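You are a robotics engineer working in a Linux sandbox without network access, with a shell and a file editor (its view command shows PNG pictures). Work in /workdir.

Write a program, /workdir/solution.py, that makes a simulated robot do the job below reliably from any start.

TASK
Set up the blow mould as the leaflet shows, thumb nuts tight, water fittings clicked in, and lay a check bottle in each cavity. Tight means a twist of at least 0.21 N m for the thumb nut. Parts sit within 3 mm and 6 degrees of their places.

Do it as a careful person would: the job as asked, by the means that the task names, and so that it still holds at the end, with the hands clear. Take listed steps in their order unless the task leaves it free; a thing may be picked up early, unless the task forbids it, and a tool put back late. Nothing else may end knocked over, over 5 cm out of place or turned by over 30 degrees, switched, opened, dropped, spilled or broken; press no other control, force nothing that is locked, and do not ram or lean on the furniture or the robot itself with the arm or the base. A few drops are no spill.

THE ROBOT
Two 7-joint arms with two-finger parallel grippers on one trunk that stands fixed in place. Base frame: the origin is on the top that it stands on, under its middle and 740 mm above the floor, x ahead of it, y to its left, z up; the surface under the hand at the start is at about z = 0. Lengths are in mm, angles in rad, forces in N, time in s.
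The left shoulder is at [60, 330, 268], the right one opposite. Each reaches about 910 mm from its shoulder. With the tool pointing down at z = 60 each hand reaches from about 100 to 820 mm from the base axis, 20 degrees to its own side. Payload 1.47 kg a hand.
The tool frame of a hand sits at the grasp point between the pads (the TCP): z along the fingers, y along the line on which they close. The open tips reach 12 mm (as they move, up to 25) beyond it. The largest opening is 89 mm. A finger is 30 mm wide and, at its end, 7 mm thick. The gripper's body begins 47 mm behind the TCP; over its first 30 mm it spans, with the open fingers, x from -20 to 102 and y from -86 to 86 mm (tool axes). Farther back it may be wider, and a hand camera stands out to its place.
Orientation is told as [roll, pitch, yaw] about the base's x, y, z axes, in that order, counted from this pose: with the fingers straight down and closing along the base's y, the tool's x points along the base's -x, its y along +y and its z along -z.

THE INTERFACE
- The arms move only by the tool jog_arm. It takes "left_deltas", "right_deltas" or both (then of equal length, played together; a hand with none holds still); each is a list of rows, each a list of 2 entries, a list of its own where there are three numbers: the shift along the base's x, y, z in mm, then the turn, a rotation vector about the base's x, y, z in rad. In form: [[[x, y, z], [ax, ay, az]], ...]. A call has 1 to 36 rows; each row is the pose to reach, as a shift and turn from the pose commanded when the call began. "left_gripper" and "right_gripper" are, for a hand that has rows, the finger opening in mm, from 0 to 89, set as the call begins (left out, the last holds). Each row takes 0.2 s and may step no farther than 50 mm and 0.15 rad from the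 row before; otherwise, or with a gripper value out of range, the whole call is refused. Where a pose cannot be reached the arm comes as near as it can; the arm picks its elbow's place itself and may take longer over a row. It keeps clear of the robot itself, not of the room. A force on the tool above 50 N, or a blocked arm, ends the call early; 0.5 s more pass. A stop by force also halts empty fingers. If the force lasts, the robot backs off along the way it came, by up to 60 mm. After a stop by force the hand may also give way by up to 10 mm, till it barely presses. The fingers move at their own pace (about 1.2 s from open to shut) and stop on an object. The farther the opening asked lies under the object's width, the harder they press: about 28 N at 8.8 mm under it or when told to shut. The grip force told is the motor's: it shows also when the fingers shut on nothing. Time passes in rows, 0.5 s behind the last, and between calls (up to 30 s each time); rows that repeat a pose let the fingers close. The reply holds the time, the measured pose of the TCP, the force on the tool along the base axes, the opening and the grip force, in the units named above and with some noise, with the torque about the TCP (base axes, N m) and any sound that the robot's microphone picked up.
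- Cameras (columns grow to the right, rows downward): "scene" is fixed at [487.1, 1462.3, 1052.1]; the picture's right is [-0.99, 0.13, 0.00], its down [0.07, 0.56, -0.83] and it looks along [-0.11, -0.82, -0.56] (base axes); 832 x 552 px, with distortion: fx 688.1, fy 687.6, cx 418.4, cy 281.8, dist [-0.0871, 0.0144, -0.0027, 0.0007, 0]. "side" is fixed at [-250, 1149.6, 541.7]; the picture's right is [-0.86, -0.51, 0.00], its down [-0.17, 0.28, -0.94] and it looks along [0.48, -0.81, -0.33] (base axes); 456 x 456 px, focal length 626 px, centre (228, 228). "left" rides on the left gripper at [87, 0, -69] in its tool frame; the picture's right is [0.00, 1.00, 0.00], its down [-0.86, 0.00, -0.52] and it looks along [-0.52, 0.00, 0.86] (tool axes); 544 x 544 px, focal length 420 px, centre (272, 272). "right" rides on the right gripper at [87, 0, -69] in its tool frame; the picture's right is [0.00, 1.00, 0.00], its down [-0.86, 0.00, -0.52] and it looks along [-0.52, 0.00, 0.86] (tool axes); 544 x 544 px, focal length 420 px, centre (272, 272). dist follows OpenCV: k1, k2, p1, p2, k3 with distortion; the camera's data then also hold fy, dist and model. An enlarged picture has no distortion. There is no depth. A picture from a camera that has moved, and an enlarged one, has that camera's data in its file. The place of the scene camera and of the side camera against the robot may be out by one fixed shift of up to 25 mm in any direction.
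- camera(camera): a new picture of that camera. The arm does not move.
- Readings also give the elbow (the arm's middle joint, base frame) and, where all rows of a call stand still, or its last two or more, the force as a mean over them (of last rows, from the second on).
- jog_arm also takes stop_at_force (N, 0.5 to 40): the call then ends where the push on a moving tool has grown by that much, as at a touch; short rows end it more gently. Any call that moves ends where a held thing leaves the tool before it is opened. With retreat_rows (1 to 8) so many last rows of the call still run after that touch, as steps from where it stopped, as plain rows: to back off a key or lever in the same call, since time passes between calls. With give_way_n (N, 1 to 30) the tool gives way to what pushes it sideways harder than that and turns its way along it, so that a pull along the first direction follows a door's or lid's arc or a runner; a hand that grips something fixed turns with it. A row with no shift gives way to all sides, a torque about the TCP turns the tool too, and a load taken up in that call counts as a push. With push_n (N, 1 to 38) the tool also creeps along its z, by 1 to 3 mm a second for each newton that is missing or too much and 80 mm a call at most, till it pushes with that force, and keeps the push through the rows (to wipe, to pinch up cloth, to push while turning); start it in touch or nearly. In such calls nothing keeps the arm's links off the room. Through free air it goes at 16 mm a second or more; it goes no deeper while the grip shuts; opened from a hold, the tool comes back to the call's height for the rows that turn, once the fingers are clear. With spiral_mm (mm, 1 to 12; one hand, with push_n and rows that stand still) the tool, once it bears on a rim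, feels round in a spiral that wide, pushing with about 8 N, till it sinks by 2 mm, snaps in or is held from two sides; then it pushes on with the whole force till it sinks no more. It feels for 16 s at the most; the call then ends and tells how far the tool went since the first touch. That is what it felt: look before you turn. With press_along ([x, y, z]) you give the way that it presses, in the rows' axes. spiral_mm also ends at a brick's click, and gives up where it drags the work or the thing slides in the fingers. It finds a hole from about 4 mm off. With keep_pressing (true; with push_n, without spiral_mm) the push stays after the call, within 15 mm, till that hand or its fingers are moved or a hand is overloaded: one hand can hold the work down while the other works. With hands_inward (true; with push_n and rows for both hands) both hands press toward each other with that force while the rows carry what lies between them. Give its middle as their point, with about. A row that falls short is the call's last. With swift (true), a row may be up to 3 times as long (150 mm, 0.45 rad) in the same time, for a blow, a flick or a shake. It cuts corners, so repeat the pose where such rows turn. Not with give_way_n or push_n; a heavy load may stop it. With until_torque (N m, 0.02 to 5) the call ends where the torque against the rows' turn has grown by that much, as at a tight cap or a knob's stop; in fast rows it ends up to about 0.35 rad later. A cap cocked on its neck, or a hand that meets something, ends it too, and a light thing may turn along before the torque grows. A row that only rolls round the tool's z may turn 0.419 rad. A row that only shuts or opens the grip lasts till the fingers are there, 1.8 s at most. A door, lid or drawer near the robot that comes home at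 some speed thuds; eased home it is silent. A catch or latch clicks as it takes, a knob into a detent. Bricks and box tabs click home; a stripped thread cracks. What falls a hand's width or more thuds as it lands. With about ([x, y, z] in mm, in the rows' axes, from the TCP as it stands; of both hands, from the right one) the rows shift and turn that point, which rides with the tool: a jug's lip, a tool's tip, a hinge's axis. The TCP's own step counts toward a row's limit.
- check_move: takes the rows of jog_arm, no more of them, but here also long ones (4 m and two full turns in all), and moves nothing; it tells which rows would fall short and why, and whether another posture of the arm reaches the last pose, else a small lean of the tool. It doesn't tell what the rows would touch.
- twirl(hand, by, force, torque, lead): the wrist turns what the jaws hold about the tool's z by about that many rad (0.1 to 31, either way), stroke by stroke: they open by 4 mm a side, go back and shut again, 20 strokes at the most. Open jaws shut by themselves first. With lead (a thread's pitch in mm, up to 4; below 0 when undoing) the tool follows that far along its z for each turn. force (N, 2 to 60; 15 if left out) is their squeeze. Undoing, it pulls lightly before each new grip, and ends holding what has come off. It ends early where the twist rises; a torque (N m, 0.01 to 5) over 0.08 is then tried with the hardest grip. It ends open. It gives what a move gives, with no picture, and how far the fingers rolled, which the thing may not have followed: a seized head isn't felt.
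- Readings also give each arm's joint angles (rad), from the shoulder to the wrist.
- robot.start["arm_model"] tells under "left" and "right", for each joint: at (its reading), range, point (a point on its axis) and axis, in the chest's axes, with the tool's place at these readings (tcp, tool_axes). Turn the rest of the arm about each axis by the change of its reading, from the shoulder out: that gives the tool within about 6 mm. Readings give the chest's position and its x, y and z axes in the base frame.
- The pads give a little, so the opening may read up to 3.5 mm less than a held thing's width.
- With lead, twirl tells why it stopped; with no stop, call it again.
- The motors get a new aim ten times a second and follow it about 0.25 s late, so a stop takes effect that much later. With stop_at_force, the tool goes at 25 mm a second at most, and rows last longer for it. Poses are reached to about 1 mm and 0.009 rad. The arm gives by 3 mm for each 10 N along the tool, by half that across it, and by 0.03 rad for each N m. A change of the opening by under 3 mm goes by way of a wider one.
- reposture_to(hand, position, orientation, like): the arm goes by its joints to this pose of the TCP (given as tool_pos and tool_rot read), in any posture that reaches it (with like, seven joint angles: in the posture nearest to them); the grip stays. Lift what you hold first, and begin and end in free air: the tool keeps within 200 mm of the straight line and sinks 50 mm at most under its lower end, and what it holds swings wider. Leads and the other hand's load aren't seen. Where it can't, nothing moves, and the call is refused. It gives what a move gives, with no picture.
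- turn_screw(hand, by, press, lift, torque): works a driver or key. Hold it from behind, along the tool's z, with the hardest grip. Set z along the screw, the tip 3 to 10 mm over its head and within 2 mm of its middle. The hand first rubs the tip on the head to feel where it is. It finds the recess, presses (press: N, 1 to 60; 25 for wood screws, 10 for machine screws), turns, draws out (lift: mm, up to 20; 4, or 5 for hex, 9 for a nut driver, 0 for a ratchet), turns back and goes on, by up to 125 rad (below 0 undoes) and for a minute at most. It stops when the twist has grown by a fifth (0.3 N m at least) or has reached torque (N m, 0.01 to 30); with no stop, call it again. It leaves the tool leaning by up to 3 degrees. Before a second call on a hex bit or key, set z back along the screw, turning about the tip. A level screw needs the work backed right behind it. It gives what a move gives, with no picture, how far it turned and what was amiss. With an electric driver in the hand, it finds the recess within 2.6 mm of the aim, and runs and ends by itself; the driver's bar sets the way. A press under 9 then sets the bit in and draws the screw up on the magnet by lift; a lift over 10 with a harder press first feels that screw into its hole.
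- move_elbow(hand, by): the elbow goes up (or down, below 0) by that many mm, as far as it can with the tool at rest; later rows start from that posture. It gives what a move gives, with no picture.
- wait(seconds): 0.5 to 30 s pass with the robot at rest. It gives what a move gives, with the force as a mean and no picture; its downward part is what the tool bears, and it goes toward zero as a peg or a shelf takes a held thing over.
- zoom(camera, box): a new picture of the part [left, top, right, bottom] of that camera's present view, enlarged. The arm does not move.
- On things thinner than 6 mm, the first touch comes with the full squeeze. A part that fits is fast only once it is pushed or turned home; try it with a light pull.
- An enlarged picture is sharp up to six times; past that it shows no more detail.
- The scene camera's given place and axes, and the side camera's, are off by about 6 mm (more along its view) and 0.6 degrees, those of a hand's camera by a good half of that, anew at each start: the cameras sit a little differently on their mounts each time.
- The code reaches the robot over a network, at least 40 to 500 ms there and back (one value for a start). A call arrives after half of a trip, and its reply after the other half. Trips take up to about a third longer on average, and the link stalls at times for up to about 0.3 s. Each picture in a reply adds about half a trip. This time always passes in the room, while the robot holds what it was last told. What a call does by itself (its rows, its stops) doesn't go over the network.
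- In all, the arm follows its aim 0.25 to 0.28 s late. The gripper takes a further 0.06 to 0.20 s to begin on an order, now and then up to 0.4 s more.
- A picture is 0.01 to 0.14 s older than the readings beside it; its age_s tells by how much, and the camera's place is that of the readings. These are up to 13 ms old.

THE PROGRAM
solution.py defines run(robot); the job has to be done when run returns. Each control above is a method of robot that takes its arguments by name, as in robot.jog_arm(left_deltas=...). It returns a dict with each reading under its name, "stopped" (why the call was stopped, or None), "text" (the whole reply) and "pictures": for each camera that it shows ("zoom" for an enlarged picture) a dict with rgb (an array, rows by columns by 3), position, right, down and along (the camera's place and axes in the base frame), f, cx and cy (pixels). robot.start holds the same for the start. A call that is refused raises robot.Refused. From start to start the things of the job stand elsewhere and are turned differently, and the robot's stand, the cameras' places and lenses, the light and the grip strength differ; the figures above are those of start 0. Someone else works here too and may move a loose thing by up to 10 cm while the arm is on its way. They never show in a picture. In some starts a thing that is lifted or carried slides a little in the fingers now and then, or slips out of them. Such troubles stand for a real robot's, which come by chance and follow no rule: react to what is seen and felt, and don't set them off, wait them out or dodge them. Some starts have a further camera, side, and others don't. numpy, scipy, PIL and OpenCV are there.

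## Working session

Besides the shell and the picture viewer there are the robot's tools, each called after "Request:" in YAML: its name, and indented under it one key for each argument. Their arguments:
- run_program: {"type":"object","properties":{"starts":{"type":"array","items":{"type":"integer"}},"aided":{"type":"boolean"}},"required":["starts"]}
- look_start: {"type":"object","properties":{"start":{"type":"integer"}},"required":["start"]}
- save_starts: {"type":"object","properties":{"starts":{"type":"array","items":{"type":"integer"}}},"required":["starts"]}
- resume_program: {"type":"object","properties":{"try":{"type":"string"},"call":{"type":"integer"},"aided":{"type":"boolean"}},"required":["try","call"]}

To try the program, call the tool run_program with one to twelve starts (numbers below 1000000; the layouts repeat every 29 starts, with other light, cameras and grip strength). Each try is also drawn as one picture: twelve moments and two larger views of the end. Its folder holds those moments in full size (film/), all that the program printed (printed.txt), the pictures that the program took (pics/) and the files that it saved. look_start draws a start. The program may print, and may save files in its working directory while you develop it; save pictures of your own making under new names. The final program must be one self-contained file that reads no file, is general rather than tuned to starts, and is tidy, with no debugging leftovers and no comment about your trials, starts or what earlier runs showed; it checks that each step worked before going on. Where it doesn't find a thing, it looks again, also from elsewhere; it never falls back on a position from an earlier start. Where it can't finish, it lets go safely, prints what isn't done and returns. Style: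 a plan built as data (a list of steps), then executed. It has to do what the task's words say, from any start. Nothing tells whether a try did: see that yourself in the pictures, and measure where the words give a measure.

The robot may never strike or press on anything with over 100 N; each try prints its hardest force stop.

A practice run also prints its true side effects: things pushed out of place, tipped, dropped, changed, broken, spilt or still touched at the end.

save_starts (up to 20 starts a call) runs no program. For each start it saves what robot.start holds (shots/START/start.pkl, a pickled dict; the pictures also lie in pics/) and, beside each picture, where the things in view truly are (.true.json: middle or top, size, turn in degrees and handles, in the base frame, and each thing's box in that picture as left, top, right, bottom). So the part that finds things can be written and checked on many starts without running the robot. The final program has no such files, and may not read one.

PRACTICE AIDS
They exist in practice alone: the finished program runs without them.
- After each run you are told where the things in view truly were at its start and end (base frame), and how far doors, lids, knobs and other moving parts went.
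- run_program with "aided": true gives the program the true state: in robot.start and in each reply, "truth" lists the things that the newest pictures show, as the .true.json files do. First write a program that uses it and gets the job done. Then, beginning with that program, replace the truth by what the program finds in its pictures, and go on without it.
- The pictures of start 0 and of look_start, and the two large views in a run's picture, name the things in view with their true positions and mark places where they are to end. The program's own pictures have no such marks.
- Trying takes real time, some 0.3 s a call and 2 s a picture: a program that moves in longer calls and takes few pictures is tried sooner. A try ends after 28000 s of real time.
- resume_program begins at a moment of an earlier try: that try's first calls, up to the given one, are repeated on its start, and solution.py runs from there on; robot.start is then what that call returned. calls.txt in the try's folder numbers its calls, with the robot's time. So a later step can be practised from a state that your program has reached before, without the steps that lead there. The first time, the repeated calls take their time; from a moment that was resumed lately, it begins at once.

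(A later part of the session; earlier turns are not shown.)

```bash
cd /workdir; cat dev/src/70_grasp.py dev/src/80_work.py
```

```text
# ---------------------------------------------------------------- planning how to move a thing

DEPTHS = (4, 5.5, 7, 9, 11, 14, 17, 20, 24, 29)     # how far the finger tips reach onto a thing
OFFSETS = (0, 5, -5, 9, -9, 12, -12)                # how far the pads stand aside
STEEPEST = 1.62

Grip = namedtuple("Grip", "cost pose width")                # the tool's pose in the thing's frame
Stop = namedtuple("Stop", "cost place opening posture")     # the thing's pose at one end of a move
Move = namedtuple("Move", "cost hand grip start end")


@functools.cache
def grips(kind):
    """Every way to hold a kind. The cost grows as the hold gets shorter, shallower or more lopsided."""
    found = []
    for hold, pitch in itertools.product(kind.holds, np.arange(24) * np.pi / 12):
        z = turn(hold.axis * pitch) @ -Z
        axes = np.column_stack([np.cross(hold.axis, z), hold.axis, z])
        patch, middle = hold.patch @ axes, kind.shape.middle @ axes
        for depth, offset in itertools.product(DEPTHS, OFFSETS):
            front = patch[:, 2].min() + depth
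            reached = patch[(patch[:, 2] < front - 0.5) & (patch[:, 2] > front - PAD_LENGTH)]
            origin = np.array([reached[:, 0].mean() + offset, 0, front - tip(hold.width)])
            touched = reached[abs(reached[:, 0] - origin[0]) < PAD_HALF_WIDTH - 2]
            if len(touched) > 5:
                centre = touched.mean(0)
                cost = 3 / norm(touched.std(0)) + 3 / (front - centre[2]) + 0.02 * norm(centre - middle)
                found.append(Grip(cost + 0.04 * abs(offset), frame(axes @ origin, axes), hold.width))
    return found


def fits_in_hand(kind, grip):
    skin = apply(inv(grip.pose), kind.shape.skin)
    return fingers(round(grip.width)).shape.bulk_distance(skin).min() > -0.7 and PALM.bulk_distance(skin).min() > 4


def is_axial(grip):
    return grip.pose[2, 2] < -0.999 and norm(grip.pose[:2, 3]) < 0.1


def hover_over(tools, places, kind):
    """The tool poses, on the way out, at which the hand and what it holds are high enough to travel."""
    hand = np.vstack([fingers(20).shape.corners, PALM.corners])
    lowest = np.minimum(apply(tools, hand)[..., 2].min(-1), apply(places, kind.shape.corners)[..., 2].min(-1))
    way = way_out(tools)
    return shifted(tools, way * (np.maximum(CRUISE - lowest, 25) / way[..., 2])[..., None])


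def tilt_cost(tools):
    tilt = np.arccos(np.clip(-tools[..., 2, 2], -1, 1))
    return np.where((tilt < STEEPEST) & (abs(tools[..., 2, 1]) < 0.8), 1.1 * tilt + abs(tools[..., 2, 1]), np.inf)


def squared(thing):
    """A thing's pose, with a round one turned about its axis so that its y axis is level."""
    if not thing.kind.is_round:
        return thing.pose
    z = thing.pose[:3, 2]
    y = unit(np.cross(z, X) if abs(z[2]) > 0.997 else np.cross(Z, z))
    return frame(thing.pose[:3, 3], np.column_stack([np.cross(y, z), y, z]))


class Planner:
    """Chooses the hand, the grip and the postures with which a thing goes from one place to another."""

    def __init__(self, rig, eyes):
        self.rig, self.room, self.eyes = rig, rig.room, eyes
        self.failed = []        # the hands and tool poses that did not work

    def elbow_room(self, thing, grip, places, spares):
        """For each place: a cost for how tight it is for the hand, and the best opening of the jaws."""
        tools = places @ grip.pose
        costs, openings = tilt_cost(tools), np.zeros(len(tools))
        left = np.flatnonzero(np.isfinite(costs) & (apply(tools, PALM.corners)[..., 2].min(1) > 4))
        shut = self.rig.hand_clearance(tools[left], grip.width, [thing], 7) if len(left) else np.zeros(0)
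        left, shut, room = left[shut > 0.8], shut[shut > 0.8], np.zeros(len(tools))
        for spare in spares if len(left) else ():
            way = np.array([shifted(tools[left], way_out(tools[left]) * d) for d in (0, 14, 35, 70)])
            clear = self.rig.hand_clearance(way.reshape(-1, 4, 4), grip.width + 2 * spare, [thing], 7)
            clear = np.minimum(clear.reshape(len(way), -1).min(0), np.minimum(shut, spare))
            better = clear > room[left]
            room[left[better]], openings[left[better]] = clear[better], grip.width + 2 * spare
        return np.where(room > 0.8, costs + np.maximum(0, 6 - room) ** 2 / 16, np.inf), openings

    def best_stop(self, hand, thing, grip, places, costs, openings):
        usable = np.flatnonzero(np.isfinite(costs))
        tools = places[usable] @ grip.pose
        postures, strain = self.rig.postures(hand, hover_over(tools, places[usable], thing.kind), tools)
        total = costs[usable] + strain + 0.08 * abs(postures - self.rig.joints(hand)).max(1)
        for other_hand, tool in self.failed:
            alike = norm(rotvec(tools[:, :3, :3] @ tool[:3, :3].T), axis=1) < 0.35
            total += 2.5 * (other_hand == hand) * (alike & (norm(tools[:, :3, 3] - tool[:3, 3], axis=1) < 20))
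        i = total.argmin()
        return Stop(total[i], places[usable[i]], openings[usable[i]], postures[i])

    def roomy_grips(self, thing, starts, ends, axial):
        """The grips, good ones first, for which the hand has room at both ends of a move."""
        choice = [grip for grip in grips(thing.kind) if is_axial(grip) or not axial]
        poses = np.array([grip.pose for grip in choice])[:, None]
        bounds = [grip.cost for grip in choice] + tilt_cost(starts @ poses).min(1) + tilt_cost(ends @ poses).min(1)
        for grip in (choice[i] for i in bounds.argsort() if np.isfinite(bounds[i])):
            at_start = self.elbow_room(thing, grip, starts, (7, 4.5, 3))
            if np.isfinite(at_start[0].min()) and fits_in_hand(thing.kind, grip):
                at_end = self.elbow_room(thing, grip, ends, (5, 3))
                if np.isfinite(at_end[0].min()):
                    yield grip.cost + at_start[0].min() + at_end[0].min(), grip, at_start, at_end

    def direct(self, thing, ends, axial=False):
        """The best move that takes a thing to one of some poses, if there is one."""
        starts, moves = squared(thing) @ np.array(thing.kind.likes), []
        options = self.roomy_grips(thing, starts, ends, axial)
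        for round_ in range(8):
            batch = sorted(itertools.islice(options, 24), key=lambda option: option[0])
            for cost, grip, at_start, at_end in batch:
                if moves and cost > min(moves)[0] - 0.5:
                    break
                for hand in HANDS:
                    start = self.best_stop(hand, thing, grip, starts, *at_start)
                    end = np.isfinite(start.cost) and self.best_stop(hand, thing, grip, ends, *at_end)
                    if end and np.isfinite(end.cost):
                        total = grip.cost + start.cost + end.cost + 0.3 * (hand != self.rig.hand)
                        moves.append(Move(total + 1e-9 * len(moves), hand, grip, start, end))
            if not batch or (moves and min(moves).cost < 5 + round_):
                break
        return min(moves, default=None)

    def free_spots(self, thing):
        """A few spots on the bench that have much room around them and suit both arms."""
        low, high = self.eyes.bench
        spots = grid(steps(140, 520, 20), steps(low[1] + 120, high[1] - 120, 20), [10])
        room = self.room.distance(spots, [thing], thing.shape.radius + 90, bench=False) - thing.shape.radius
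        reaches = np.array([norm(spots - arm.base, axis=1) for arm in self.rig.arms.values()])
        merits = room - 0.15 * abs(reaches.min(0) - 390) - 0.1 * np.maximum(0, reaches.max(0) - 680)
        merits -= 0.04 * norm(spots - thing.middle, axis=1) + 1000 * (room < 12)
        for _ in range(3):
            best = spots[merits.argmax()]
            merits[norm(spots - best, axis=1) < 150] = -np.inf
            yield best * (1, 1, 0)

    def resting_places(self, thing):
        """For each way to rest that is no worse than the present one, and each free spot: the poses there."""
        kind = thing.kind
        tilt = angle(thing.pose[:3, :3] @ kind.rests[0], Z)
        ledges = apply(self.eyes.mould.pose, grid([75, -55], [125, -125], [MOULD_TOP]))
        for up in kind.rests:
            gain, is_usual = tilt - angle(up, kind.rests[0]), up is kind.rests[0]
            rolls = kind.likes[::12] if kind.is_round and abs(up[2]) < 1 else kind.likes[:1]
            poses = np.array([frame(axes=turn(Z * yaw) @ turn(swing(up, Z))) @ roll
                              for yaw in circle(12) + np.pi / 12 for roll in rolls])
            centred = -apply(poses, kind.shape.middle[None])[:, 0] * (1, 1, 0)
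            poses = shifted(poses, centred - np.outer(apply(poses, kind.shape.corners)[..., 2].min(1), Z))
            if is_usual or gain > -0.4:
                yield from (shifted(poses, spot) for spot in self.free_spots(thing))
            if not is_usual and gain > 1:     # the mould's edge leaves room for a hand that lies level
                yield from (shifted(poses, spot) for spot in ledges)

    def by_way_of_bench(self, thing):
        """A move that sets a thing down where and how it is easier to take."""
        for places in self.resting_places(thing):
            move = self.direct(thing, places)
            if move:
                return move
        raise Trouble(f"no hand gets hold of the {thing.kind.name}")
# ---------------------------------------------------------------- doing the steps

ATTEMPTS = 12
TOLERANCE = (2.6, 0.09)     # mm and rad, a little under what the task allows
TIGHT = 0.32                # N m, with a margin over what the task asks
THREAD_LEAD = 1.25
BOTTLE_RADIUS = 23.2


class Worker:
    """Carries out the steps of the plan."""

    def __init__(self, robot):
        self.rig = Rig(robot)
        self.room, self.eyes = self.rig.room, Eyes(self.rig)
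        self.planner = Planner(self.rig, self.eyes)
        self.fitted = {}        # the part of each step that is done, by the step's name
        self.fastened = set()   # the names of the steps whose parts were felt to be fast
        self.origin = None      # where the held thing was taken from

    def carry_out(self, step):
        """Work at a step until its part is found to sit in its place."""
        for _ in range(ATTEMPTS):
            thing = self.part_for(step)
            try:
                if not self.is_done(step, thing):
                    self.advance(step, thing)
            except Trouble as trouble:
                print(f"{step.name}: {trouble}.")
                self.recover(step, thing)
                continue
            if self.is_done(step, thing):
                thing.placed, self.fitted[step.name] = True, thing
                return
        raise Trouble(f"gave up on the {step.name}")

    def review(self, step):
        """See that a step's part has stayed in its place, and take the step up again if it has not."""
        thing = self.fitted[step.name]
        if not self.is_found_in_place(step, thing):
            thing.placed = False
            del self.fitted[step.name]
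            self.recover(step, thing)
            self.carry_out(step)

    def goal(self, step, hand=None):
        """A step's place, by one arm's own measure if a hand is given."""
        return self.eyes.mould_for.get(hand, self.eyes.mould.pose) @ step.place

    def sits(self, step, thing):
        return np.less(mismatch(step.kind, thing.pose, self.goal(step, self.rig.hand)), TOLERANCE).all()

    def is_done(self, step, thing):
        return self.sits(step, thing) and (not step.fasten or step.name in self.fastened)

    def is_on_seat(self, step, thing):
        local = inv(self.goal(step)) @ thing.pose
        return norm(local[:2, 3]) < 3.5 and local[2, 3] < step.entry + 1 and local[2, 2] > 0.96

    def part_for(self, step):
        if all(thing.placed for thing in self.room.all_of(step.kind)):
            self.eyes.search()
        loose = [thing for thing in self.room.all_of(step.kind) if not thing.placed]
        if not loose:
            raise Trouble(f"no {step.kind.name} is to be found")
        return min(loose, key=lambda thing: norm((thing.pose - self.goal(step))[:3, 3]))

    def advance(self, step, thing):
        """Bring a step's part to its place, or at least to where it is easier to take."""
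        ends = shifted(self.goal(step), Z * step.drop) @ np.array(step.kind.likes)
        move = self.planner.direct(thing, ends, axial=step.kind is NUT)
        if move is None:
            self.rearrange(thing)
            return
        self.fastened.discard(step.name)
        self.take_hold(thing, move)
        if not (step.fasten and self.is_on_seat(step, thing) and self.rig.is_caught()):
            self.carry(move)
            step.bring(self, step, shifted(move.end.place, -Z * step.drop))
        if step.fasten:
            step.fasten(self, step)
            self.fastened.add(step.name)
        self.let_go(move.end.opening)
        if not self.is_found_in_place(step, thing, from_here=True):
            raise Trouble(f"the {thing.kind.name} is not found in its place")

    def recover(self, step, thing):
        """Free the hand after some trouble, and find the step's part again."""
        if self.rig.held:
            with contextlib.suppress(Trouble):
                self.put_back()
        self.stand_down()
        if not (thing.kind is BOTTLE and not thing.rechecked and self.feel_for_bottle(step, thing)):
            self.eyes.find_again(thing)

    # ---- checking

    def is_found_in_place(self, step, thing, from_here=False):
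        if thing.kind is BOTTLE:
            return self.feel_for_bottle(step, thing) and self.sits(step, thing)
        thing.pose = self.goal(step, self.rig.hand)
        views = [self.rig.view(thing.middle, thing.shape.radius + 14)] if from_here else []
        return self.eyes.measure(thing, views) > 0.45 and self.sits(step, thing)

    def feel_for_bottle(self, step, thing):
        """A bottle hardly shows in its cavity, so touch its top. Tells whether it lies there, and notes how high."""
        rig = self.rig
        top = apply(self.goal(step), Z * 32) + Z * BOTTLE_RADIUS
        poses = np.array([frame(top + Z * (45 + tip(0)), turn(Z * yaw) @ HAND_DOWN) for yaw in circle(8)])
        rig.reach(poses, np.zeros(len(poses)))
        rig.jaws(0)
        above = rig.aim
        if rig.glide(shifted(above, -Z * 30), 4, stop_at_force=2.5):
            rig.glide(shifted(above, -Z * 51), 1, stop_at_force=2.5)
        excess = rig.tool()[2, 3] - tip(0) - top[2]
        rig.glide(above, 10)
        if -3.5 < excess < 13:
            thing.pose = shifted(self.goal(step, rig.hand), Z * excess)
        return -3.5 < excess < 13

    # ---- taking and leaving

    def take_hold(self, thing, move):
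        rig, start, grip = self.rig, move.start, move.grip
        self.planner.failed.append((move.hand, start.place @ grip.pose))
        rig.travel(move.hand, start.posture, hover_over(start.place @ grip.pose, start.place, thing.kind))
        rig.jaws(start.opening)
        seen = self.eyes.sight(thing, 8)
        if seen.merit < 0.45 and not thing.rechecked:
            self.planner.failed.pop()
            raise Trouble(f"the {thing.kind.name} is not where it was")
        place = seen.pose @ inv(thing.pose) @ start.place if seen.merit > 0.45 else start.place
        thing.pose, tool = place, place @ grip.pose
        if rig.hand_clearance(tool[None], start.opening, [thing])[0] < -0.5 or not rig.can_glide(tool):
            raise Trouble(f"the hand does not get at the {thing.kind.name}")
        if not rig.approach(tool, way_out(tool), 16):
            raise Trouble(f"the hand met something on its way to the {thing.kind.name}")
        rig.jaws(0)
        if not -3.5 < rig.gap - grip.width < 2:
            rig.jaws(start.opening)
            raise Trouble(f"the {thing.kind.name} was not gripped squarely")
        self.planner.failed.pop()
        self.origin = start._replace(place=place)
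        rig.take(thing, grip.pose)

    def carry(self, move):
        rig, end = self.rig, move.end
        rig.rise()
        rig.travel(move.hand, end.posture, hover_over(end.place @ move.grip.pose, end.place, rig.held.kind))

    def set_down(self, stop):
        tool = shifted(stop.place, -Z) @ self.rig.grasp
        self.rig.approach(tool, way_out(tool), 10, force=2.5)
        self.let_go(stop.opening)

    def let_go(self, opening):
        self.rig.held = None
        self.rig.jaws(opening)
        self.rig.rise()

    def rearrange(self, thing):
        """Set a thing down where and how it is easier to take."""
        move = self.planner.by_way_of_bench(thing)
        self.take_hold(thing, move)
        self.carry(move)
        self.eyes.check_grasp()
        self.set_down(move.end)
        self.eyes.find_again(thing)

    def put_back(self):
        """Return what the hand holds to where it was taken from."""
        rig, origin = self.rig, self.origin
        rig.rise()
        rig.travel(rig.hand, origin.posture, hover_over(origin.place @ rig.grasp, origin.place, rig.held.kind))
        self.set_down(origin)

    def stand_down(self):
        """Lower what the hand still holds until it bears, let go of it and draw the hand clear."""
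        rig = self.rig
        rig.held = None
        with contextlib.suppress(Trouble):
            if rig.is_gripping:
                rig.glide(rig.tool())
                rig.glide(shifted(rig.aim, -Z * rig.aim[2, 3]), 4, stop_at_force=3)
                rig.jaws(rig.gap + 10)
            rig.rise()

    # ---- bringing a part onto its seat

    def insert(self, step, place, leads=(), depth=0.0, force=4.0):
        """Lower the held part by way of some offsets to depth mm above its place, feeling for the seat at need."""
        rig, thing, hover = self.rig, self.rig.held, self.rig.aim
        for _ in range(3):
            self.eyes.check_grasp()
            seat = self.eyes.mould_error(apply(place, thing.shape.middle)) @ place
            lowest = shifted(seat, Z * max(depth, step.drop)) @ rig.grasp
            if rig.hand_clearance(lowest[None], rig.gap, [thing])[0] < -1:
                raise Trouble(f"the {thing.kind.name} has slid too far in the fingers")
            way = [shifted(seat, offset) @ rig.grasp for offset in leads or [Z * (step.entry + 3)]]
            if all(rig.glide(tool, 4, stop_at_force=force) for tool in way):
                rig.trim()
                excess = thing.pose[2, 3] - seat[2, 3] - depth
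                rig.glide(shifted(rig.aim, -Z * (excess + 0.7)), 1.5, stop_at_force=force)
                if thing.pose[2, 3] - seat[2, 3] - depth > 1.5:
                    rig.feel_round()
                if thing.pose[2, 3] - seat[2, 3] - depth < 2.5:
                    return
            rig.glide(shifted(rig.aim, Z * (hover[2, 3] - rig.aim[2, 3])), 8)
        raise Trouble(f"the {thing.kind.name} does not go in")

    def push_to_end(self, step, place):
        """Lower an insert a little short of its end of the pocket, and slide it up to that end."""
        rig, outward = self.rig, self.eyes.mould.pose[:3, 0] * np.sign(step.place[0, 3])
        self.insert(step, shifted(place, -4 * outward), depth=2.5)
        rig.glide(shifted(rig.aim, 5.5 * outward), 1, stop_at_force=7)
        rig.glide(shifted(rig.aim, -Z * 3), 1, stop_at_force=5)

    def lay_on_stud(self, step, place):
        """Bring a bar down beside the inserts' blocks, and in over its stud."""
        aside, over_stud = 3 * self.eyes.mould.pose[:3, 0] * np.sign(step.place[0, 3]), STUD_TOP - MOULD_TOP + 2
        self.insert(step, place, [Z * (step.entry + 5) + aside, Z * over_stud + aside, Z * over_stud], depth=1)

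    def start_thread(self, step, place):
        """Set a nut on its stud, and turn it under a light push until it holds."""
        rig, nut = self.rig, self.rig.held
        for _ in range(2):
            self.insert(step, place, depth=7.4, force=3)
            if rig.roll_room() < 2.7:
                rig.roll(rig.roll_room() - 2.7, nut.middle)
            any(rig.lean(-0.8 * Z)[2] > 3 for _ in range(5))
            rig.roll(2.5, nut.middle)
            if rig.is_caught():
                return
            rig.rise()
        raise Trouble("the thumb nut does not take the thread")

    def set_in_port(self, step, place):
        self.insert(step, place, depth=6)

    def lay_in_cavity(self, step, place):
        """Bring a bottle's bottom up to the base insert while its mouth is still above the neck's lip, and lower it."""
        rig, along, bottle = self.rig, self.eyes.mould.pose[:3, 0], self.rig.held
        self.insert(step, shifted(place, 3 * along), depth=16, force=2.5)
        rig.glide(shifted(rig.aim, -8 * along), 0.8, stop_at_force=2.5)
        rig.glide(shifted(rig.tool(), 1.3 * along))
        rig.glide(shifted(rig.aim, Z * (place[2, 3] + step.drop - 2 - bottle.pose[2, 3])), 1, stop_at_force=2.5)

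    # ---- making a part fast

    def tighten(self, step):
        """Take a centred grip on a nut that is on its thread, and turn it until it is tight."""
        rig, nut = self.rig, self.rig.held
        rig.held = None
        rig.jaws(rig.gap + 9)
        axis = self.goal(step, rig.hand)[:3, 3] * (1, 1, 0)
        upright = turned(rig.aim, swing(rig.aim[:3, 2], -Z), axis)[:3, :3]
        rig.glide(frame(axis + Z * (nut.pose[2, 3] + 5 + tip(nut.kind.holds[0].width)), upright), 2, stop_at_force=5)
        for _ in range(6):
            stop = rig.command("twirl", None, hand=rig.hand, by=20, lead=THREAD_LEAD, torque=TIGHT)["stopped"]
            if stop and "torque asked for" in stop:
                return
            if stop:
                break
        raise Trouble(f"the thumb nut does not get tight ({stop})")

    def click_in(self, step):
        """Press a fitting home, giving way sideways, and try it with a light pull."""
        rig, force = self.rig, np.zeros(3)
        for _ in range(14):
            force = rig.lean(0.2 * force * (1, 1, 0) - 1.5 * Z)
            if force[2] > (10 if rig.has_snapped else 25):
                break
        if not rig.is_caught():
            raise Trouble(f"the {step.kind.name} does not click in")
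```

```bash
cd /workdir; cat dev/src/60_look.py dev/src/90_plan.py dev/src/95_run.py dev/x_work.py dev/lib.py
```

```text
# ---------------------------------------------------------------- looking about

def looking_poses(point, distances, leans, yaws):
    """Tool poses whose camera looks at a point, leaning from the vertical by each of the leans."""
    poses = []
    for distance, lean, yaw in itertools.product(distances, leans, yaws):
        camera = frame(axes=turn(Z * yaw) @ turn(Y * (0.545 - lean)) @ HAND_DOWN) @ frame(axes=CAMERA[:3, :3])
        poses.append(shifted(camera, point - distance * camera[:3, 2]) @ inv(CAMERA))
    return np.array(poses)


class Eyes:
    """Finds things with the hand cameras and keeps the room up to date."""

    def __init__(self, rig):
        self.rig, self.room, self.bench, self.mould = rig, rig.room, None, None
        self.doubts = []
        self.mould_for = {}     # the mould's pose by each arm's own measure

    def go_look(self, poses, costs, hands=HANDS):
        """Bring a hand to the best of some looking poses, and open its fingers out of the picture."""
        rig = self.rig
        clear = (rig.hand_clearance(poses, WIDEST) > 14) & (apply(poses, PALM.skin)[..., 2].min(1) > CRUISE + 60)
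        rig.reach(poses, np.where(clear, costs, np.inf), hands)
        if rig.gap < WIDEST - 3:
            rig.jaws(WIDEST)

    def look_at(self, point, half, earlier=(), hands=HANDS, distance=320, lean=0.55, ignore=()):
        """A picture of half mm around a point, from a side that the earlier views did not have."""
        poses = looking_poses(point, [distance], (0.25, 0.545, 0.8), circle(12))
        eyes = (poses @ CAMERA)[:, :3, 3]
        marks = point + np.vstack([8 * sphere(8), ring(0 * Z, 20, 12)[:, :3]])
        marks = marks[self.room.distance(marks, ignore) > 0]
        seen = in_sight(np.tile(marks, (len(eyes), 1)), np.repeat(eyes, len(marks), 0), self.room.besides(*ignore))
        costs = 0.3 * (~seen).reshape(len(eyes), -1).sum(1) + 1.5 * abs(np.arccos(unit(eyes - point)[:, 2]) - lean)
        for view in earlier:
            costs += 3 * np.maximum(0, 0.8 - np.arccos(np.clip(unit(eyes - point) @ unit(view.eye - point), -1, 1)))
        self.go_look(poses, costs, hands)
        return self.rig.view(point, half)

    def look_down(self, x, y, height=500.0, yaw=0.0):
        """A wide picture of the bench around a spot."""
        leans, yaws = (0, 0.2, 0.4), yaw + np.array([0, 0.3, -0.3, 0.7, -0.7, 1.5, -1.5, np.pi])
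        costs = np.add.outer(4 * np.array(leans), 1.5 * abs(yaws - yaw)).ravel()
        self.go_look(looking_poses(np.array([x, y, 0.0]), [height], leans, yaws), costs,
                     [HANDS[y < 0]] if self.mould is None else HANDS)
        return self.rig.view()

    def fit_flat(self, kind, pose, views, span):
        """How well, and at what level pose within span mm of a guess, a large thing suits the views."""
        others = [thing for thing in self.room.things if thing.kind is not kind or kind is BAR]
        near = [shifted(turned(pose, Z * t, pose[:3, 3]), shift) for t in (-0.04, 0, 0.04)
                for shift in grid(*[steps(-span, span, 4)] * 2, [0])]
        pose = scan(kind.shape, pose, np.array(near), views, 2.5, others)
        pose = refine(kind.shape, pose, views, ON_LEVEL, others, (6, 4, 3))
        return agreement(kind.shape, pose, views, others, 2.5), pose

    def find_flat(self, overview, kind, height, level=0.0):
        """Add the large flat thing whose top, at that height, shows in the overview as a grey oblong."""
        top = kind.shape.solids[0]
        for spot in overview.oblongs(*(top.high - top.low)[:2], height, self.room.all_of(MOULD, TRAY, BAR)):
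            fits = [self.fit_flat(kind, spot @ frame(Z * level, turn(Z * yaw)), overview.views, 24)
                    for yaw in ((0,) if kind is BAR else (0, np.pi))]
            score, pose = max(fits, key=lambda fit: fit[0])
            if score > 0.55:
                self.room.things.append(Thing(kind, pose))
                return self.room.things[-1]
        return None

    def calibrate(self, wide_views):
        """Fit the mounts of both cameras, and the mould's pose, to pictures of the mould."""
        spots = ((0, 100, 0.25), (-40, 0, 0.8), (40, -60, 0.545), (0, 0, 0.25), (-30, 60, 0.545), (0, -90, 0.545))
        for hand, side in zip(HANDS[::-1], SIDES[::-1]):
            views, wide = [], [view for view in wide_views if view.camera is self.rig.cameras[hand]]
            for x, y, lean in spots:
                point = apply(self.mould.pose, (x, side * y, MOULD_TOP + 10))
                views.append(self.look_at(point, 200, views, [hand], distance=260, lean=lean))
                pose = adjust_camera(MOULD.shape, self.mould.pose, views + wide) if len(views) > 2 else None
                if pose is not None and sum(agreement(MOULD.shape, pose, [view]) > 0.5 for view in views) > 2:
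                    self.mould_for[hand] = pose
                    break
            else:
                raise Trouble(f"the {hand} camera's pictures of the mould do not agree")
        self.mould.pose = between(*self.mould_for.values())

    def survey(self):
        """Find the mould, calibrate the cameras on it, and find everything else."""
        views = [self.look_down(290, y) for y in (-130, 130)]
        for view in views:
            view.camera.tint = bench_tint([view])
        for more in ((), (-380, 380), (0,)):
            views += [self.look_down(330, y) for y in more]
            self.mould = self.find_flat(Overview(views), MOULD, MOULD_TOP)
            if self.mould:
                break
        else:
            raise Trouble("the mould is not to be seen")
        middle = self.mould.pose[1, 3]
        views += [self.look_down(310, middle + y) for y in (500, 250, 0, -250, -500)]
        for camera in self.rig.cameras.values():
            camera.tint = bench_tint([view for view in views if view.camera is camera])
        behind = frame(self.mould.pose[:3, 3] + 260 * X, LEAFLET_LEAN)
        leaflet = Thing(LEAFLET, self.fit_flat(LEAFLET, behind, views, 40)[1])
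        self.room.things.append(leaflet)
        self.calibrate(views)
        leaflet.pose = self.fit_flat(LEAFLET, leaflet.pose, views, 12)[1]
        self.bench = Overview(views).bench()
        self.gather(views)
        self.search()

    def missing(self):
        return [kind for kind in (*SMALL_KINDS, BAR) if len(self.room.all_of(kind)) < kind.count]

    def search(self, near=None):
        """Look over the bench, first near a point, until no part is missing. In the end the doubtful ones count."""
        ys = self.mould.pose[1, 3] + np.array([500, 250, 0, -250, -500])
        rounds = [[(310, y, 500, 0) for y in ys],
                  [(x, y, 400, yaw) for x, yaw in ((170, 1.5), (470, -1.5)) for y in ys]]
        if near is not None:
            rounds.insert(0, [(np.clip(near[0], 200, 450), near[1] + y, 450, 0) for y in (-70, 70)])
        for spots in rounds:
            views = []
            for spot in spots if self.missing() else ():
                with contextlib.suppress(Trouble):
                    views.append(self.look_down(*spot))
            if views:
                self.forget_moved(views)
                self.gather(views)
        for thing in sorted(self.doubts, key=lambda doubt: -doubt.merit):
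            if thing.kind in self.missing() and self.room.touch(thing) > -3:
                self.room.things.append(thing)
        self.doubts = []

    def forget_moved(self, views):
        """Take those loose things out of the room that the views no longer show in their places."""
        for thing in self.room.all_of(*SMALL_KINDS, BAR, TRAY):
            others, marks = self.room.besides(thing), apply(thing.pose, thing.shape.skin[::5])
            clear = [view for view in views if view.sees(marks, others).mean() > 0.6
                     and not robot_mask(view)[view.silhouette([thing])].any()]
            if clear and not thing.placed and agreement(thing.shape, thing.pose, clear, others, 1.2) < 0.25:
                self.room.things.remove(thing)

    def find_again(self, thing):
        """Look for a thing where it last was, and then farther off."""
        self.room.things.remove(thing)
        last = thing.middle
        if self.room.touch(thing) > 5:
            last = self.resting_point(last + np.outer(np.arange(0, last[2], 2), -Z))
        found = self.check_lead([thing.kind], last)
        if found:
            found.rechecked = norm(found.middle - thing.middle) < 3
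        self.search(last)

    def inspect(self, kinds, point):
        """Look at a point from two or three sides, and tell what is there."""
        radius, views, thing = max(kind.shape.radius for kind in kinds), [], None
        for lean in (0.55, 0.55, 0.25):
            aim = thing.middle if thing else point
            views.append(self.look_at(aim, 28 + radius, views, [self.rig.hand] if views else HANDS, lean=lean))
            if len(views) > 1:
                thing = identify(kinds, point, views, self.room)
                if thing and thing.merit > CERTAIN and thing.is_level:
                    break
        return thing

    def check_lead(self, kinds, point):
        """Add the thing that is at a point to the room, or keep it in mind if it is doubtful."""
        with contextlib.suppress(Trouble):
            thing = self.inspect(kinds, point)
            if thing and thing.merit > LIKELY:
                self.room.things.append(thing)
                return thing
            self.doubts += [thing] if thing else []
        return None

    def gather_flat(self, views):
        """Find the tray with its bottles, and the bars on their rest."""
        overview = Overview(views)
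        tray = not self.room.all_of(TRAY) and self.find_flat(overview, TRAY, 18)
        while BAR in self.missing() and self.find_flat(overview, BAR, 20, level=16):
            bars = [bar for bar in self.room.all_of(BAR) if not bar.placed]
            if len(bars) == BAR.count and not self.room.all_of(BAR_REST):
                rest = frame((bars[0].middle + bars[1].middle) * (0.5, 0.5, 0), bars[0].pose[:3, :3])
                rest = refine(BAR_REST.shape, rest, views, ON_LEVEL, bars, (5, 3, 2))
                self.room.things.append(Thing(BAR_REST, rest))
        for y in (-40, 40):
            if tray and BOTTLE in self.missing():
                self.check_lead([BOTTLE], apply(tray.pose, (73, y, 42)))

    def gather(self, views):
        """Inspect what the views show besides the known things, until no part is missing."""
        self.gather_flat(views)
        masks = [unexplained(view, self.room, self.bench) for view in views]
        for cue in masks[0]:
            duds = []
            while len(duds) < 5:
                kinds = [kind for kind in self.missing() if cue in (kind.colour.replace("clear", "grey"), "sharp")]
                leads = [(area, self.aim_point(view, pixel)) for view, mask in zip(views, masks)
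                         for area, pixel in blobs(view, mask[cue]) if kinds and area > 30]
                leads = [lead for lead in leads if all(norm(lead[1] - dud) > 20 for dud in duds)]
                if not leads:
                    break
                point = max(leads, key=lambda lead: lead[0])[1]
                thing = self.check_lead(kinds, point)
                if thing is None:
                    duds.append(point)
                    continue
                for view, mask in zip(views, masks):
                    covered = view.silhouette([thing], 5)
                    for layer in mask.values():
                        layer &= ~covered

    def resting_point(self, points):
        """The first of some falling points at which a small thing would lie on what is there."""
        below = points - Z * 17
        return points[np.argmax(self.room.distance(below, self.room.all_of(ARM_COLUMN, POLE, LEAFLET)) < 0)]

    def aim_point(self, view, pixel):
        return self.resting_point(view.on_level(np.tile(pixel, (40, 1)), np.linspace(100, 0, 40)[:, None]))

    # ---- close looks from where the hand is

    def sight(self, thing, span):
        """The thing as one picture shows it within span mm of where it is taken to be, with its merit."""
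        view, others = self.rig.view(thing.middle, thing.shape.radius + span + 8), self.room.besides(thing)
        shifts = grid(*[steps(-span, span, 1)] * 2, [0])
        scanned = scan(thing.shape, thing.pose, shifted(np.tile(thing.pose, (len(shifts), 1, 1)), shifts),
                       [view], 0.7, others)
        fits = [refine(thing.shape, pose, [view], ON_LEVEL, others, (1.6, 1.0, 0.6, 0.4))
                for pose in (thing.pose, scanned)]
        scores = [agreement(thing.shape, pose, [view], others, 0.5) for pose in fits]
        better = int(scores[1] > scores[0] + 0.03)
        return Thing(thing.kind, fits[better], (view,), scores[better])

    def measure(self, thing, views=()):
        """Fit a thing, near where it is taken to be, to pictures from two sides. Gives how well they agree."""
        views, others = list(views), self.room.besides(thing)
        while len(views) < 2:
            views.append(self.look_at(thing.middle, thing.shape.radius + 14, views,
                                      [self.rig.hand] if views else HANDS, distance=240, ignore=[thing]))
        fits = [refine(thing.shape, shifted(thing.pose, Z * lift), views, ANYHOW, others) for lift in (0, 4, 9)]
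        scores = [agreement(thing.shape, pose, views, others, 0.5) - 0.03 * (i > 0) for i, pose in enumerate(fits)]
        thing.pose = fits[np.argmax(scores)]
        return max(scores)

    def check_grasp(self):
        """Measure how the held thing sits in the fingers.

        A slide along the line of sight hardly shows, so it is believed only on strong evidence.
        """
        rig, thing, shape = self.rig, self.rig.held, self.rig.held.shape
        view, others = rig.view(thing.middle, shape.radius + 14), self.room.besides(thing)
        gripped, closing = view.tool @ inv(rig.grasp), view.tool[:3, 1]
        middle, pads = apply(gripped, shape.middle), apply(view.tool, Z * (tip(rig.gap) - 6))
        ray = unit(np.cross(closing, np.cross(middle - view.eye, closing)))
        axes = np.column_stack([np.cross(closing, ray), closing, ray])
        slides = grid(steps(-14, 14, 0.7), [0], (-6, 0, 6)) @ axes.T
        near = np.vstack([shifted(np.tile(turned(gripped, closing * t, pads), (len(slides), 1, 1)), slides)
                          for t in steps(-0.3, 0.3, 0.06)])
        scanned = scan(shape, gripped, near, [view], 0.6, others)
        scanned = shifted(scanned, ray * ((middle - apply(scanned, shape.middle)) @ ray))
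        freedom = np.kron(np.eye(2), axes) @ np.diag([1.0, 0.3, 0, 0.004, 0.05, 0.004])
        fits = []
        for pose in (gripped, *(shifted(scanned, ray * depth) for depth in steps(-8, 8, 2))):
            pose = refine(shape, pose, [view], freedom, others, (1.6, 1.0, 0.6, 0.4, 0.3))
            across, _, along = abs((apply(pose, shape.middle) - middle) @ axes)
            doubt = 0.04 * bool(fits) + 0.005 * across + along * (0.035 if across < 1.5 else 0.01)
            fits.append((agreement(shape, pose, [view], others) - doubt, pose))
        score, pose = max(fits, key=lambda fit: fit[0])
        if score < 0.35:
            raise Trouble(f"the {thing.kind.name} does not sit in the fingers as it should")
        rig.grasp = inv(pose) @ view.tool
        thing.pose = rig.tool() @ inv(rig.grasp)

    def mould_error(self, point):
        """The correction that a picture from here gives for places on the mould near a point."""
        view, others = self.rig.view(point, 90), self.room.besides(self.mould)
        known = self.mould_for[self.rig.hand]
        pose = refine(MOULD.shape, known, [view], ON_LEVEL / 8, others, (1.6, 1.0, 0.6, 0.4))
        is_sound = norm(apply(pose @ inv(known), point) - point) < 2.5 and agreement(
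            MOULD.shape, pose, [view], others) > 0.4
        return (pose if is_sound else known) @ inv(self.mould.pose)
# ---------------------------------------------------------------- the plan

# place: the part's pose in the mould's frame. entry: how far above it the part meets its seat's rim.
# bring, fasten: how it gets there and how it is made fast. drop: how far above its place it may be let go.
Step = namedtuple("Step", "name kind place entry bring fasten drop", defaults=[Worker.insert, None, 0])
BLUE_SIDE, RED_SIDE = SIDES
SIDE_NAMES = {BLUE_SIDE: "on the blue side", RED_SIDE: "on the red side"}
STUD_NAMES = {1: "on the far stud", -1: "on the near stud"}


def in_pocket(kind, x, side, **how):
    return Step(f"{kind.name} {SIDE_NAMES[side]}", kind, frame((x, side * POCKET_Y, POCKET_FLOOR)), **how)


def on_stud(kind, end, height, **how):
    return Step(f"{kind.name} {STUD_NAMES[end]}", kind, frame((end * STUD_X, 0, MOULD_TOP + height)), **how)


def in_hole(kind, x, side, spigot, **how):
    return Step(f"{kind.name} {SIDE_NAMES[side]}", kind, frame((x, side * HOLE_Y, MOULD_TOP - spigot)), spigot, **how)


def in_cavity(kind, x, side, **how):
    place = frame((x, side * POCKET_Y, POCKET_FLOOR + INSERT_HEIGHT - 0.7), turn(Y * np.pi / 2))
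    return Step(f"{kind.name} {SIDE_NAMES[side]}", kind, place, **how)


PLAN = [
    *(in_pocket(BASE, -49.25, side, entry=15.4, bring=Worker.push_to_end) for side in SIDES),
    *(in_pocket(NECK, 44.75, side, entry=15.4, bring=Worker.push_to_end) for side in SIDES),
    *(in_pocket(BODY, -4.5, side, entry=INSERT_HEIGHT) for side in SIDES),
    *(on_stud(BAR, end, 4.1, entry=22.5, bring=Worker.lay_on_stud, drop=3) for end in SIDES),
    *(on_stud(NUT, end, 8.1, entry=10.1, bring=Worker.start_thread, fasten=Worker.tighten) for end in SIDES),
    in_hole(BLUE, PORT_X, BLUE_SIDE, 11, bring=Worker.set_in_port, fasten=Worker.click_in),
    in_hole(RED, PORT_X, RED_SIDE, 11, bring=Worker.set_in_port, fasten=Worker.click_in),
    *(in_hole(BUSH, -side * GUIDE_X, side, 12.9) for side in SIDES),
    *(in_hole(PIN, side * GUIDE_X, side, 12.8) for side in SIDES),
    *(in_cavity(BOTTLE, -37.2, side, entry=24, bring=Worker.lay_in_cavity, drop=6.7) for side in SIDES),
]
UNCLAMPED = [step for step in PLAN if step.kind in (BLUE, RED, BUSH, PIN, BOTTLE)]
def run(robot):
    worker = Worker(robot)
    try:
        worker.eyes.survey()
        for step in PLAN:
            worker.carry_out(step)
        for step in UNCLAMPED:
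            worker.review(step)
    except Trouble as trouble:
        print(f"Stopped: {trouble}.")
    finally:
        worker.stand_down()
        for step in PLAN:
            if step.name not in worker.fitted:
                print(f"Not done: {step.name}.")
exec(open('/workdir/dev/x_log.py').read())
import resource,traceback,re,sys,io
VERB=open('verbose.txt','w')
def vp(*a): print(*a,file=VERB,flush=True)
NC=[0]; TRUTH={}
class Spy:
    def __init__(s,r): s.r=r; s.start=r.start; s.Refused=r.Refused
    def __getattr__(s,n):
        f=getattr(s.r,n)
        def g(**k):
            out=f(**k); NC[0]+=1
            if 'truth' in out: TRUTH['now']=out['truth']
            if n in('jog_arm','twirl','reposture_to'):
                h=W[0].rig.hand; d=k.get(h+'_deltas'); opts={a:b for a,b in k.items() if not a.endswith('_deltas') and a not in('like','orientation','position','hand')}
                extra=[l.replace('the force on the tool changed by as much as was asked; the commanded pose now lies on the row\'s line, as far along as the tool got','touch') for l in out['text'].split('\n') if l.strip() and 'joints allow' not in l and not l.startswith(HANDS[h=='left']+'_') and not re.match(r'(t|left_\w+( angles)?|right_\w+( angles)?|chest \w+):',l)]
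                vp('   #%d'%NC[0],n[:5],h[0],np.round(d[-1][0],1) if d else '',len(d) if d else '',opts or '','->',np.array(out[h+'_tool_pos']),'F',np.array(out[h+'_contact_force']),'gap',out[h+'_finger_gap'],' | '.join(extra)[:400])
            return out
        return g
W=[]
def wrap(cls,name,after):
    f=getattr(cls,name)
    def g(self,*a,**k):
        pre=self.rig.grasp.copy() if self.rig.grasp is not None else None; t=time.time()
        r=f(self,*a,**k); after(self,a,r,pre,time.time()-t); return r
    setattr(cls,name,g)
def tilt(p): return np.degrees(np.arccos(np.clip(-p[2,2],-1,1)))
def a_direct(s,a,m,pre,t):
    if m: vp(' move',a[0].kind.name,a[0].middle.round(),'%s c%.1f(%.1f %.1f %.1f) tilt %.0f->%.0f open %.0f tip %s end %s %.0fs'%(m.hand,m.cost,m.grip.cost,m.start.cost,m.end.cost,tilt(m.start.place@m.grip.pose),tilt(m.end.place@m.grip.pose),m.start.opening-m.grip.width,(m.grip.pose[:3,3]+tip(m.grip.width)*m.grip.pose[:3,2]).round(0),m.end.place[:3,3].round(0),t))
wrap(Planner,'direct',a_direct)
def a_sight(s,a,r,pre,t):
    vp('  sight v%d'%r.views[0].n,a[0].kind.name,'shift',r.middle-a[0].middle,'turn %.3f'%mismatch(r.kind,r.pose,a[0].pose)[1],'merit %.2f'%r.merit); LOG.setdefault('sights',[]).append((r.views[0].n,r.kind.name,a[0].pose,r.pose,[(x.kind.name,x.pose) for x in s.room.besides(a[0])]))
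wrap(Eyes,'sight',a_sight)
_agree=agreement; LAST=[]
def agreement(*a,**k):
    r=_agree(*a,**k); LAST.append(r); del LAST[:-3]; return r
_cg=Eyes.check_grasp
def true_near(th):
    c=[t for t in TRUTH.get('now') or [] if t.get('name')==th.kind.name and 'centre' in t]
    if not c: return None
    return min(c,key=lambda t:norm(np.array(t['centre'])-th.middle))
def cg(s):
    pre=s.rig.grasp.copy(); th=s.rig.held; room=[(x.kind.name,x.pose) for x in s.room.besides(th)]
    try: _cg(s)
    finally:
        tool=LOG['views'][-1]['tool']; d=inv(s.rig.grasp)@pre; m=apply(inv(pre),th.shape.middle); t=true_near(th)
        tr='' if not t else 'true slide %s tilt %s'%(apply(inv(tool),t['centre'])-m,t.get('tilt'))
        p1=tool@inv(s.rig.grasp)
        vp('  grasp v%d'%(len(LOG['views'])-1),th.kind.name,'slide',apply(d,m)-m,'turn',(rotvec(d[:3,:3])*1000).round(),'agree %.2f'%_agree(th.shape,p1,[LASTV[0]],s.room.besides(th)),tr); LOG.setdefault('grasps',[]).append((len(LOG['views'])-1,th.kind.name,tool@inv(pre),p1,room))
Eyes.check_grasp=cg
LASTV=[None]; _v2=Rig.view
def v2(s,*a,**k): LASTV[0]=_v2(s,*a,**k); return LASTV[0]
Rig.view=v2
_ms=Eyes.measure
def ms(s,th,views=()):
    p0=th.pose; r=_ms(s,th,views); t=true_near(th); m0=apply(p0,th.shape.middle)
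    vp('  measure v%d'%(len(LOG['views'])-1),th.kind.name,'off',th.middle-m0,'turn %.3f'%mismatch(th.kind,th.pose,p0)[1],'merit %.2f'%r,'' if not t else 'true off %s tilt %s'%(t['centre']-m0,t.get('tilt')))
    LOG.setdefault('sights',[]).append((len(LOG['views'])-1,th.kind.name,p0,th.pose,[(x.kind.name,x.pose) for x in s.room.besides(th)])); return r
Eyes.measure=ms
wrap(Worker,'feel_for_bottle',lambda s,a,r,pre,t: vp('  feel',r,'excess %.1f'%(a[1].pose[2,3]-s.goal(a[0])[2,3])))
wrap(Eyes,'mould_error',lambda s,a,r,pre,t: vp('  mould v%d'%(len(LOG['views'])-1),'vs own',apply(r@s.mould.pose@inv(s.mould_for[s.rig.hand]),a[0])-a[0],'vs mean',apply(r,a[0])-a[0],'yaw %.1f'%(1000*yaw_of(r)),'agree %.2f'%LAST[-1]))
_print=print
def print(*a,**k):
    if 'file' in k: return _print(*a,**k)
    vp(*a)
    if not str(a[0]).startswith('  identify'): _print('#%d'%NC[0],*a,**k)
_co=Worker.carry_out
def snap(w): pickle.dump(dict(room=[(x.kind.name,x.pose,x.placed,x.merit) for x in w.room.things],cams={h:(c.mount,c.correction,c.tint) for h,c in w.rig.cameras.items()},mf=w.eyes.mould_for,bench=w.eyes.bench,aims=w.rig.aims,hand=w.rig.hand,parked=w.rig.parked,fitted={k:w.room.things.index(t) for k,t in w.fitted.items()},start={k:W[1][k] for k in('arm_model','chest position')},call=NC[0],tool=w.rig.tool()),open('snap%d.pkl'%NC[0],'wb'))
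def co(s,step):
    if 'surveyed' not in LOG: LOG['surveyed']=[(x.kind.name,x.pose) for x in s.room.things]; LOG['bench']=s.eyes.bench
    vp('== STEP',step.name,'call',NC[0],'real %.0f'%(time.time()-T0)); snap(s); _co(s,step)
Worker.carry_out=co
_init=Worker.__init__
def init(s,robot):
    W.append(s); W.append(robot.start)
    import os
    if 'arm_model' not in robot.start or robot.start['t']>1:
        kinds={k.name:k for k in (*SMALL_KINDS,BAR,MOULD,TRAY,BAR_REST,LEAFLET,ARM_COLUMN,POLE)}
        d=pickle.load(open(open('/workdir/dev/resume.txt').read().strip(),'rb')); robot.start={**robot.start,**d['start']}; W[1]=robot.start
        robot.start['pictures']={h:dict(position=[0,0,0],right=X,down=Y,along=Z) for h in HANDS}
        _init(s,robot); s.room.things[:]=[Thing(kinds[n],p,placed=pl,merit=m) for n,p,pl,m in d['room']]
        for h,c in d['cams'].items(): s.rig.cameras[h]=Camera(*c)
        s.eyes.mould=s.room.all_of(MOULD)[0]; s.eyes.mould_for=d['mf']; s.eyes.bench=d['bench']; s.rig.aims=d['aims']; s.rig.hand=d['hand']; s.rig.parked=d['parked']; NC[0]=d['call']
        s.fitted={k:s.room.things[i] for k,i in d['fitted'].items()}; s.eyes.survey=lambda:None; s.fastened=set(s.fitted)
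        co0=Worker.carry_out; Worker.carry_out=lambda self,st: None if st.name in self.fitted else co0(self,st)
    else: _init(s,robot)
Worker.__init__=init
_run=run
def run(robot):
    try: _run(Spy(robot))
    except Exception: print(traceback.format_exc())
    finally: save(W[0].rig)
    _print(' '*1200); _print('fitted',len(W[0].fitted),'calls',NC[0],'views',len(LOG['views']),'real %.0f cpu %.0f mem %d'%(time.time()-T0,time.process_time(),resource.getrusage(0).ru_maxrss/1000))
import sys,time,pickle,glob; sys.path.insert(0,'/workdir/dev')
for _f in sorted(glob.glob('/workdir/dev/src/*.py')): exec(compile(open(_f).read(),_f,'exec'))
from mont import mont,load
np.set_printoptions(precision=2,suppress=True,linewidth=200)
CORR0={'left':frame([-.64,-3.15,7.04],turn(np.array([1.24,.68,6.39])*1e-3)),'right':frame([-.79,1.54,0],turn(np.array([-.16,.39,-.19])*1e-3))}
def bright(view,s=1): return cv2.resize((255*(view.rgb/255.)**.7).astype(np.uint8),None,fx=s,fy=s)
def draw(view,shape,pose,im=None,col=(0,255,0),others=(),s=1):
    if im is None: im=bright(view,s)
    e=view.visible_edges(shape,pose,others)
    for u in view.project(apply(pose,e[:,:3])): cv2.circle(im,tuple(((u+.5)*s-.5).round().astype(int).tolist()),1,col,-1)
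    return im
def startpkl(s): return pickle.load(open(f'/workdir/shots/{s}/start.pkl','rb'))
ALLK={k.name:k for k in (*SMALL_KINDS,BAR,MOULD,TRAY,BAR_REST,LEAFLET,ARM_COLUMN,POLE)}
class Log:
        if not path.endswith('.pkl'): path=sorted(glob.glob('/workdir/runs/%s*'%path))[0]+'/log.pkl'
        s.L=L=pickle.load(open(path,'rb')); s._v={}
        def mount(h):
            m=np.array([inv(d['tool'])@d['given'] for d in L['views'] if d['hand']==h]); m=np.median(m,0); return frame(m[:3,3],turn(rotvec(m[:3,:3])))
        s.cams={h:Camera(*c) if len(c)==3 else Camera(mount(h),*c) for h,c in L['cameras'].items()}
        s.arms={h:Arm(L['start'],h) for h in HANDS}
    def view(s,n):
        if n not in s._v:
            d=s.L['views'][n]; g=d['given']
            pic=dict(right=g[:3,0],down=g[:3,1],along=g[:3,2],position=g[:3,3],f=d['f'],cx=d['centre'][0]+.5,cy=d['centre'][1]+.5,rgb=cv2.imdecode(d['rgb'],1))
            s._v[n]=View(pic,s.cams[d['hand']],fingers(round(d['gap'])),d['balls'])
        return s._v[n]
    def room(s,lst=None):
        r=Room(s.arms.values()); r.things=[Thing(ALLK[n],p.copy()) for n,p in (s.L['room'] if lst is None else lst)]; return r
```

```bash
cd /workdir; cat dev/x_log.py; for s in 0 3 5; do echo "=== $s"; cat runs/025_start$s/printed.txt | cut -c1-260 | grep -v '^ *$' | head -50; done
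```

```text
# dev logging hooks
import pickle,time
np.set_printoptions(precision=2,suppress=True,linewidth=200)
LOG={'views':[],'ident':[]}; T0=time.time()
def _slim(v): return dict(rgb=v.rgb,given=v.given,f=v.f,centre=v.centre,hand=v.hand,tool=v.screens[0].pose,gap=v.gap,balls=v.balls)
_view=Rig.view
def _v(self,*a,**k):
    v=_view(self,*a,**k); v.hand=self.hand; v.gap=self.gap; v.n=len(LOG['views']); d=_slim(v); d['rgb']=cv2.imencode('.png',v.rgb)[1]; LOG['views'].append(d); return v
Rig.view=_v
_identify=identify
def identify(kinds,point,views,room):
    t=time.time(); th=_identify(kinds,point,views,room)
    LOG['ident'].append(dict(kinds=[k.name for k in kinds],point=point,views=[v.n for v in views],room=[(x.kind.name,x.pose) for x in room.things],got=th and (th.kind.name,th.pose)))
    print('  identify#%d'%(len(LOG['ident'])-1),[k.name.split()[-1 if k.name.startswith(('guide','thumb','check','clamp')) else 0] for k in kinds],point.round(),'->',th and '%s %s tilt %.0f merit %.2f'%(th.kind.name,th.middle.round(1),np.degrees(angle(th.pose[:3,:3]@th.kind.rests[0],Z)),th.merit),'%.1fs'%(time.time()-t)); return th
def save(rig):
    LOG['room']=[(x.kind.name,x.pose) for x in rig.room.things]; LOG['cameras']={h:(c.mount,c.correction,c.tint) for h,c in rig.cameras.items()}; LOG['start']={k:rig.robot.start[k] for k in('arm_model','chest position')}
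    pickle.dump(LOG,open('log.pkl','wb'))
=== 0
#119 base insert on the blue side: the base insert slipped out of the fingers.
#236 body insert on the blue side: the body insert slipped out of the fingers.
#244 body insert on the blue side: reposture_to was refused: it found no way there; nothing moved.
#248 body insert on the blue side: the arm finds no clear way.
#252 body insert on the blue side: reposture_to was refused: it found no way there; nothing moved.
#256 body insert on the blue side: the arm finds no clear way.
#260 body insert on the blue side: reposture_to was refused: it found no way there; nothing moved.
#264 body insert on the blue side: the arm finds no clear way.
#268 body insert on the blue side: reposture_to was refused: it found no way there; nothing moved.
#272 body insert on the blue side: the arm finds no clear way.
#425 thumb nut on the far stud: the thumb nut slipped out of the fingers.
#464 thumb nut on the near stud: reposture_to was refused: it found no way there; nothing moved.
#601 guide bush on the red side: the guide bush slipped out of the fingers.
#631 guide bush on the red side: reposture_to was refused: it found no way there; nothing moved.
#653 guide bush on the red side: reposture_to was refused: it found no way there; nothing moved.
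#675 guide bush on the red side: reposture_to was refused: it found no way there; nothing moved.
#697 guide bush on the red side: reposture_to was refused: it found no way there; nothing moved.
#720 guide bush on the red side: reposture_to was refused: it found no way there; nothing moved.
#743 guide bush on the red side: reposture_to was refused: it found no way there; nothing moved.
#766 guide bush on the red side: reposture_to was refused: it found no way there; nothing moved.
fitted 18 calls 930 views 217 real 2376 cpu 266 mem 383
=== 3
#175 neck insert on the blue side: the arm finds no clear way.
#232 body insert on the blue side: the arm finds no clear way.
#238 body insert on the blue side: reposture_to was refused: it found no way there; nothing moved.
#246 body insert on the blue side: reposture_to was refused: it found no way there; nothing moved.
#250 body insert on the blue side: reposture_to was refused: it found no way there; nothing moved.
#254 body insert on the blue side: reposture_to was refused: it found no way there; nothing moved.
#261 body insert on the blue side: reposture_to was refused: it found no way there; nothing moved.
#268 body insert on the blue side: reposture_to was refused: it found no way there; nothing moved.
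#275 body insert on the blue side: reposture_to was refused: it found no way there; nothing moved.
#282 body insert on the blue side: reposture_to was refused: it found no way there; nothing moved.
#289 body insert on the blue side: reposture_to was refused: it found no way there; nothing moved.
#296 body insert on the blue side: reposture_to was refused: it found no way there; nothing moved.
#303 body insert on the blue side: reposture_to was refused: it found no way there; nothing moved.
#307 Stopped: gave up on the body insert on the blue side.
#307 Not done: body insert on the blue side.
#307 Not done: body insert on the red side.
#307 Not done: clamp bar on the far stud.
#307 Not done: clamp bar on the near stud.
#307 Not done: thumb nut on the far stud.
#307 Not done: thumb nut on the near stud.
#307 Not done: blue water fitting on the blue side.
#307 Not done: red water fitting on the red side.
#307 Not done: guide bush on the blue side.
#307 Not done: guide bush on the red side.
#307 Not done: guide pin on the blue side.
#307 Not done: guide pin on the red side.
#307 Not done: check bottle on the blue side.
#307 Not done: check bottle on the red side.
fitted 4 calls 307 views 94 real 828 cpu 210 mem 298
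=== 5
#287 clamp bar on the far stud: the clamp bar slipped out of the fingers.
#355 thumb nut on the near stud: the hand met something on its way to the thumb nut.
#368 thumb nut on the near stud: the hand does not get at the thumb nut.
#376 thumb nut on the near stud: reposture_to was refused: it found no way there; nothing moved.
#380 thumb nut on the near stud: reposture_to was refused: it found no way there; nothing moved.
#385 thumb nut on the near stud: reposture_to was refused: it found no way there; nothing moved.
#393 thumb nut on the near stud: reposture_to was refused: it found no way there; nothing moved.
#397 thumb nut on the near stud: reposture_to was refused: it found no way there; nothing moved.
#405 thumb nut on the near stud: the hand does not get at the thumb nut.
#414 thumb nut on the near stud: the hand does not get at the thumb nut.
#427 thumb nut on the near stud: the hand met something on its way to the thumb nut.
#434 thumb nut on the near stud: reposture_to was refused: it found no way there; nothing moved.
#438 thumb nut on the near stud: reposture_to was refused: it found no way there; nothing moved.
#442 Stopped: gave up on the thumb nut on the near stud.
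#442 Not done: thumb nut on the near stud.
#442 Not done: blue water fitting on the blue side.
#442 Not done: red water fitting on the red side.
#442 Not done: guide bush on the blue side.
#442 Not done: guide bush on the red side.
#442 Not done: guide pin on the blue side.
#442 Not done: guide pin on the red side.
#442 Not done: check bottle on the blue side.
#442 Not done: check bottle on the red side.
fitted 9 calls 442 views 125 real 1172 cpu 148 mem 318
```

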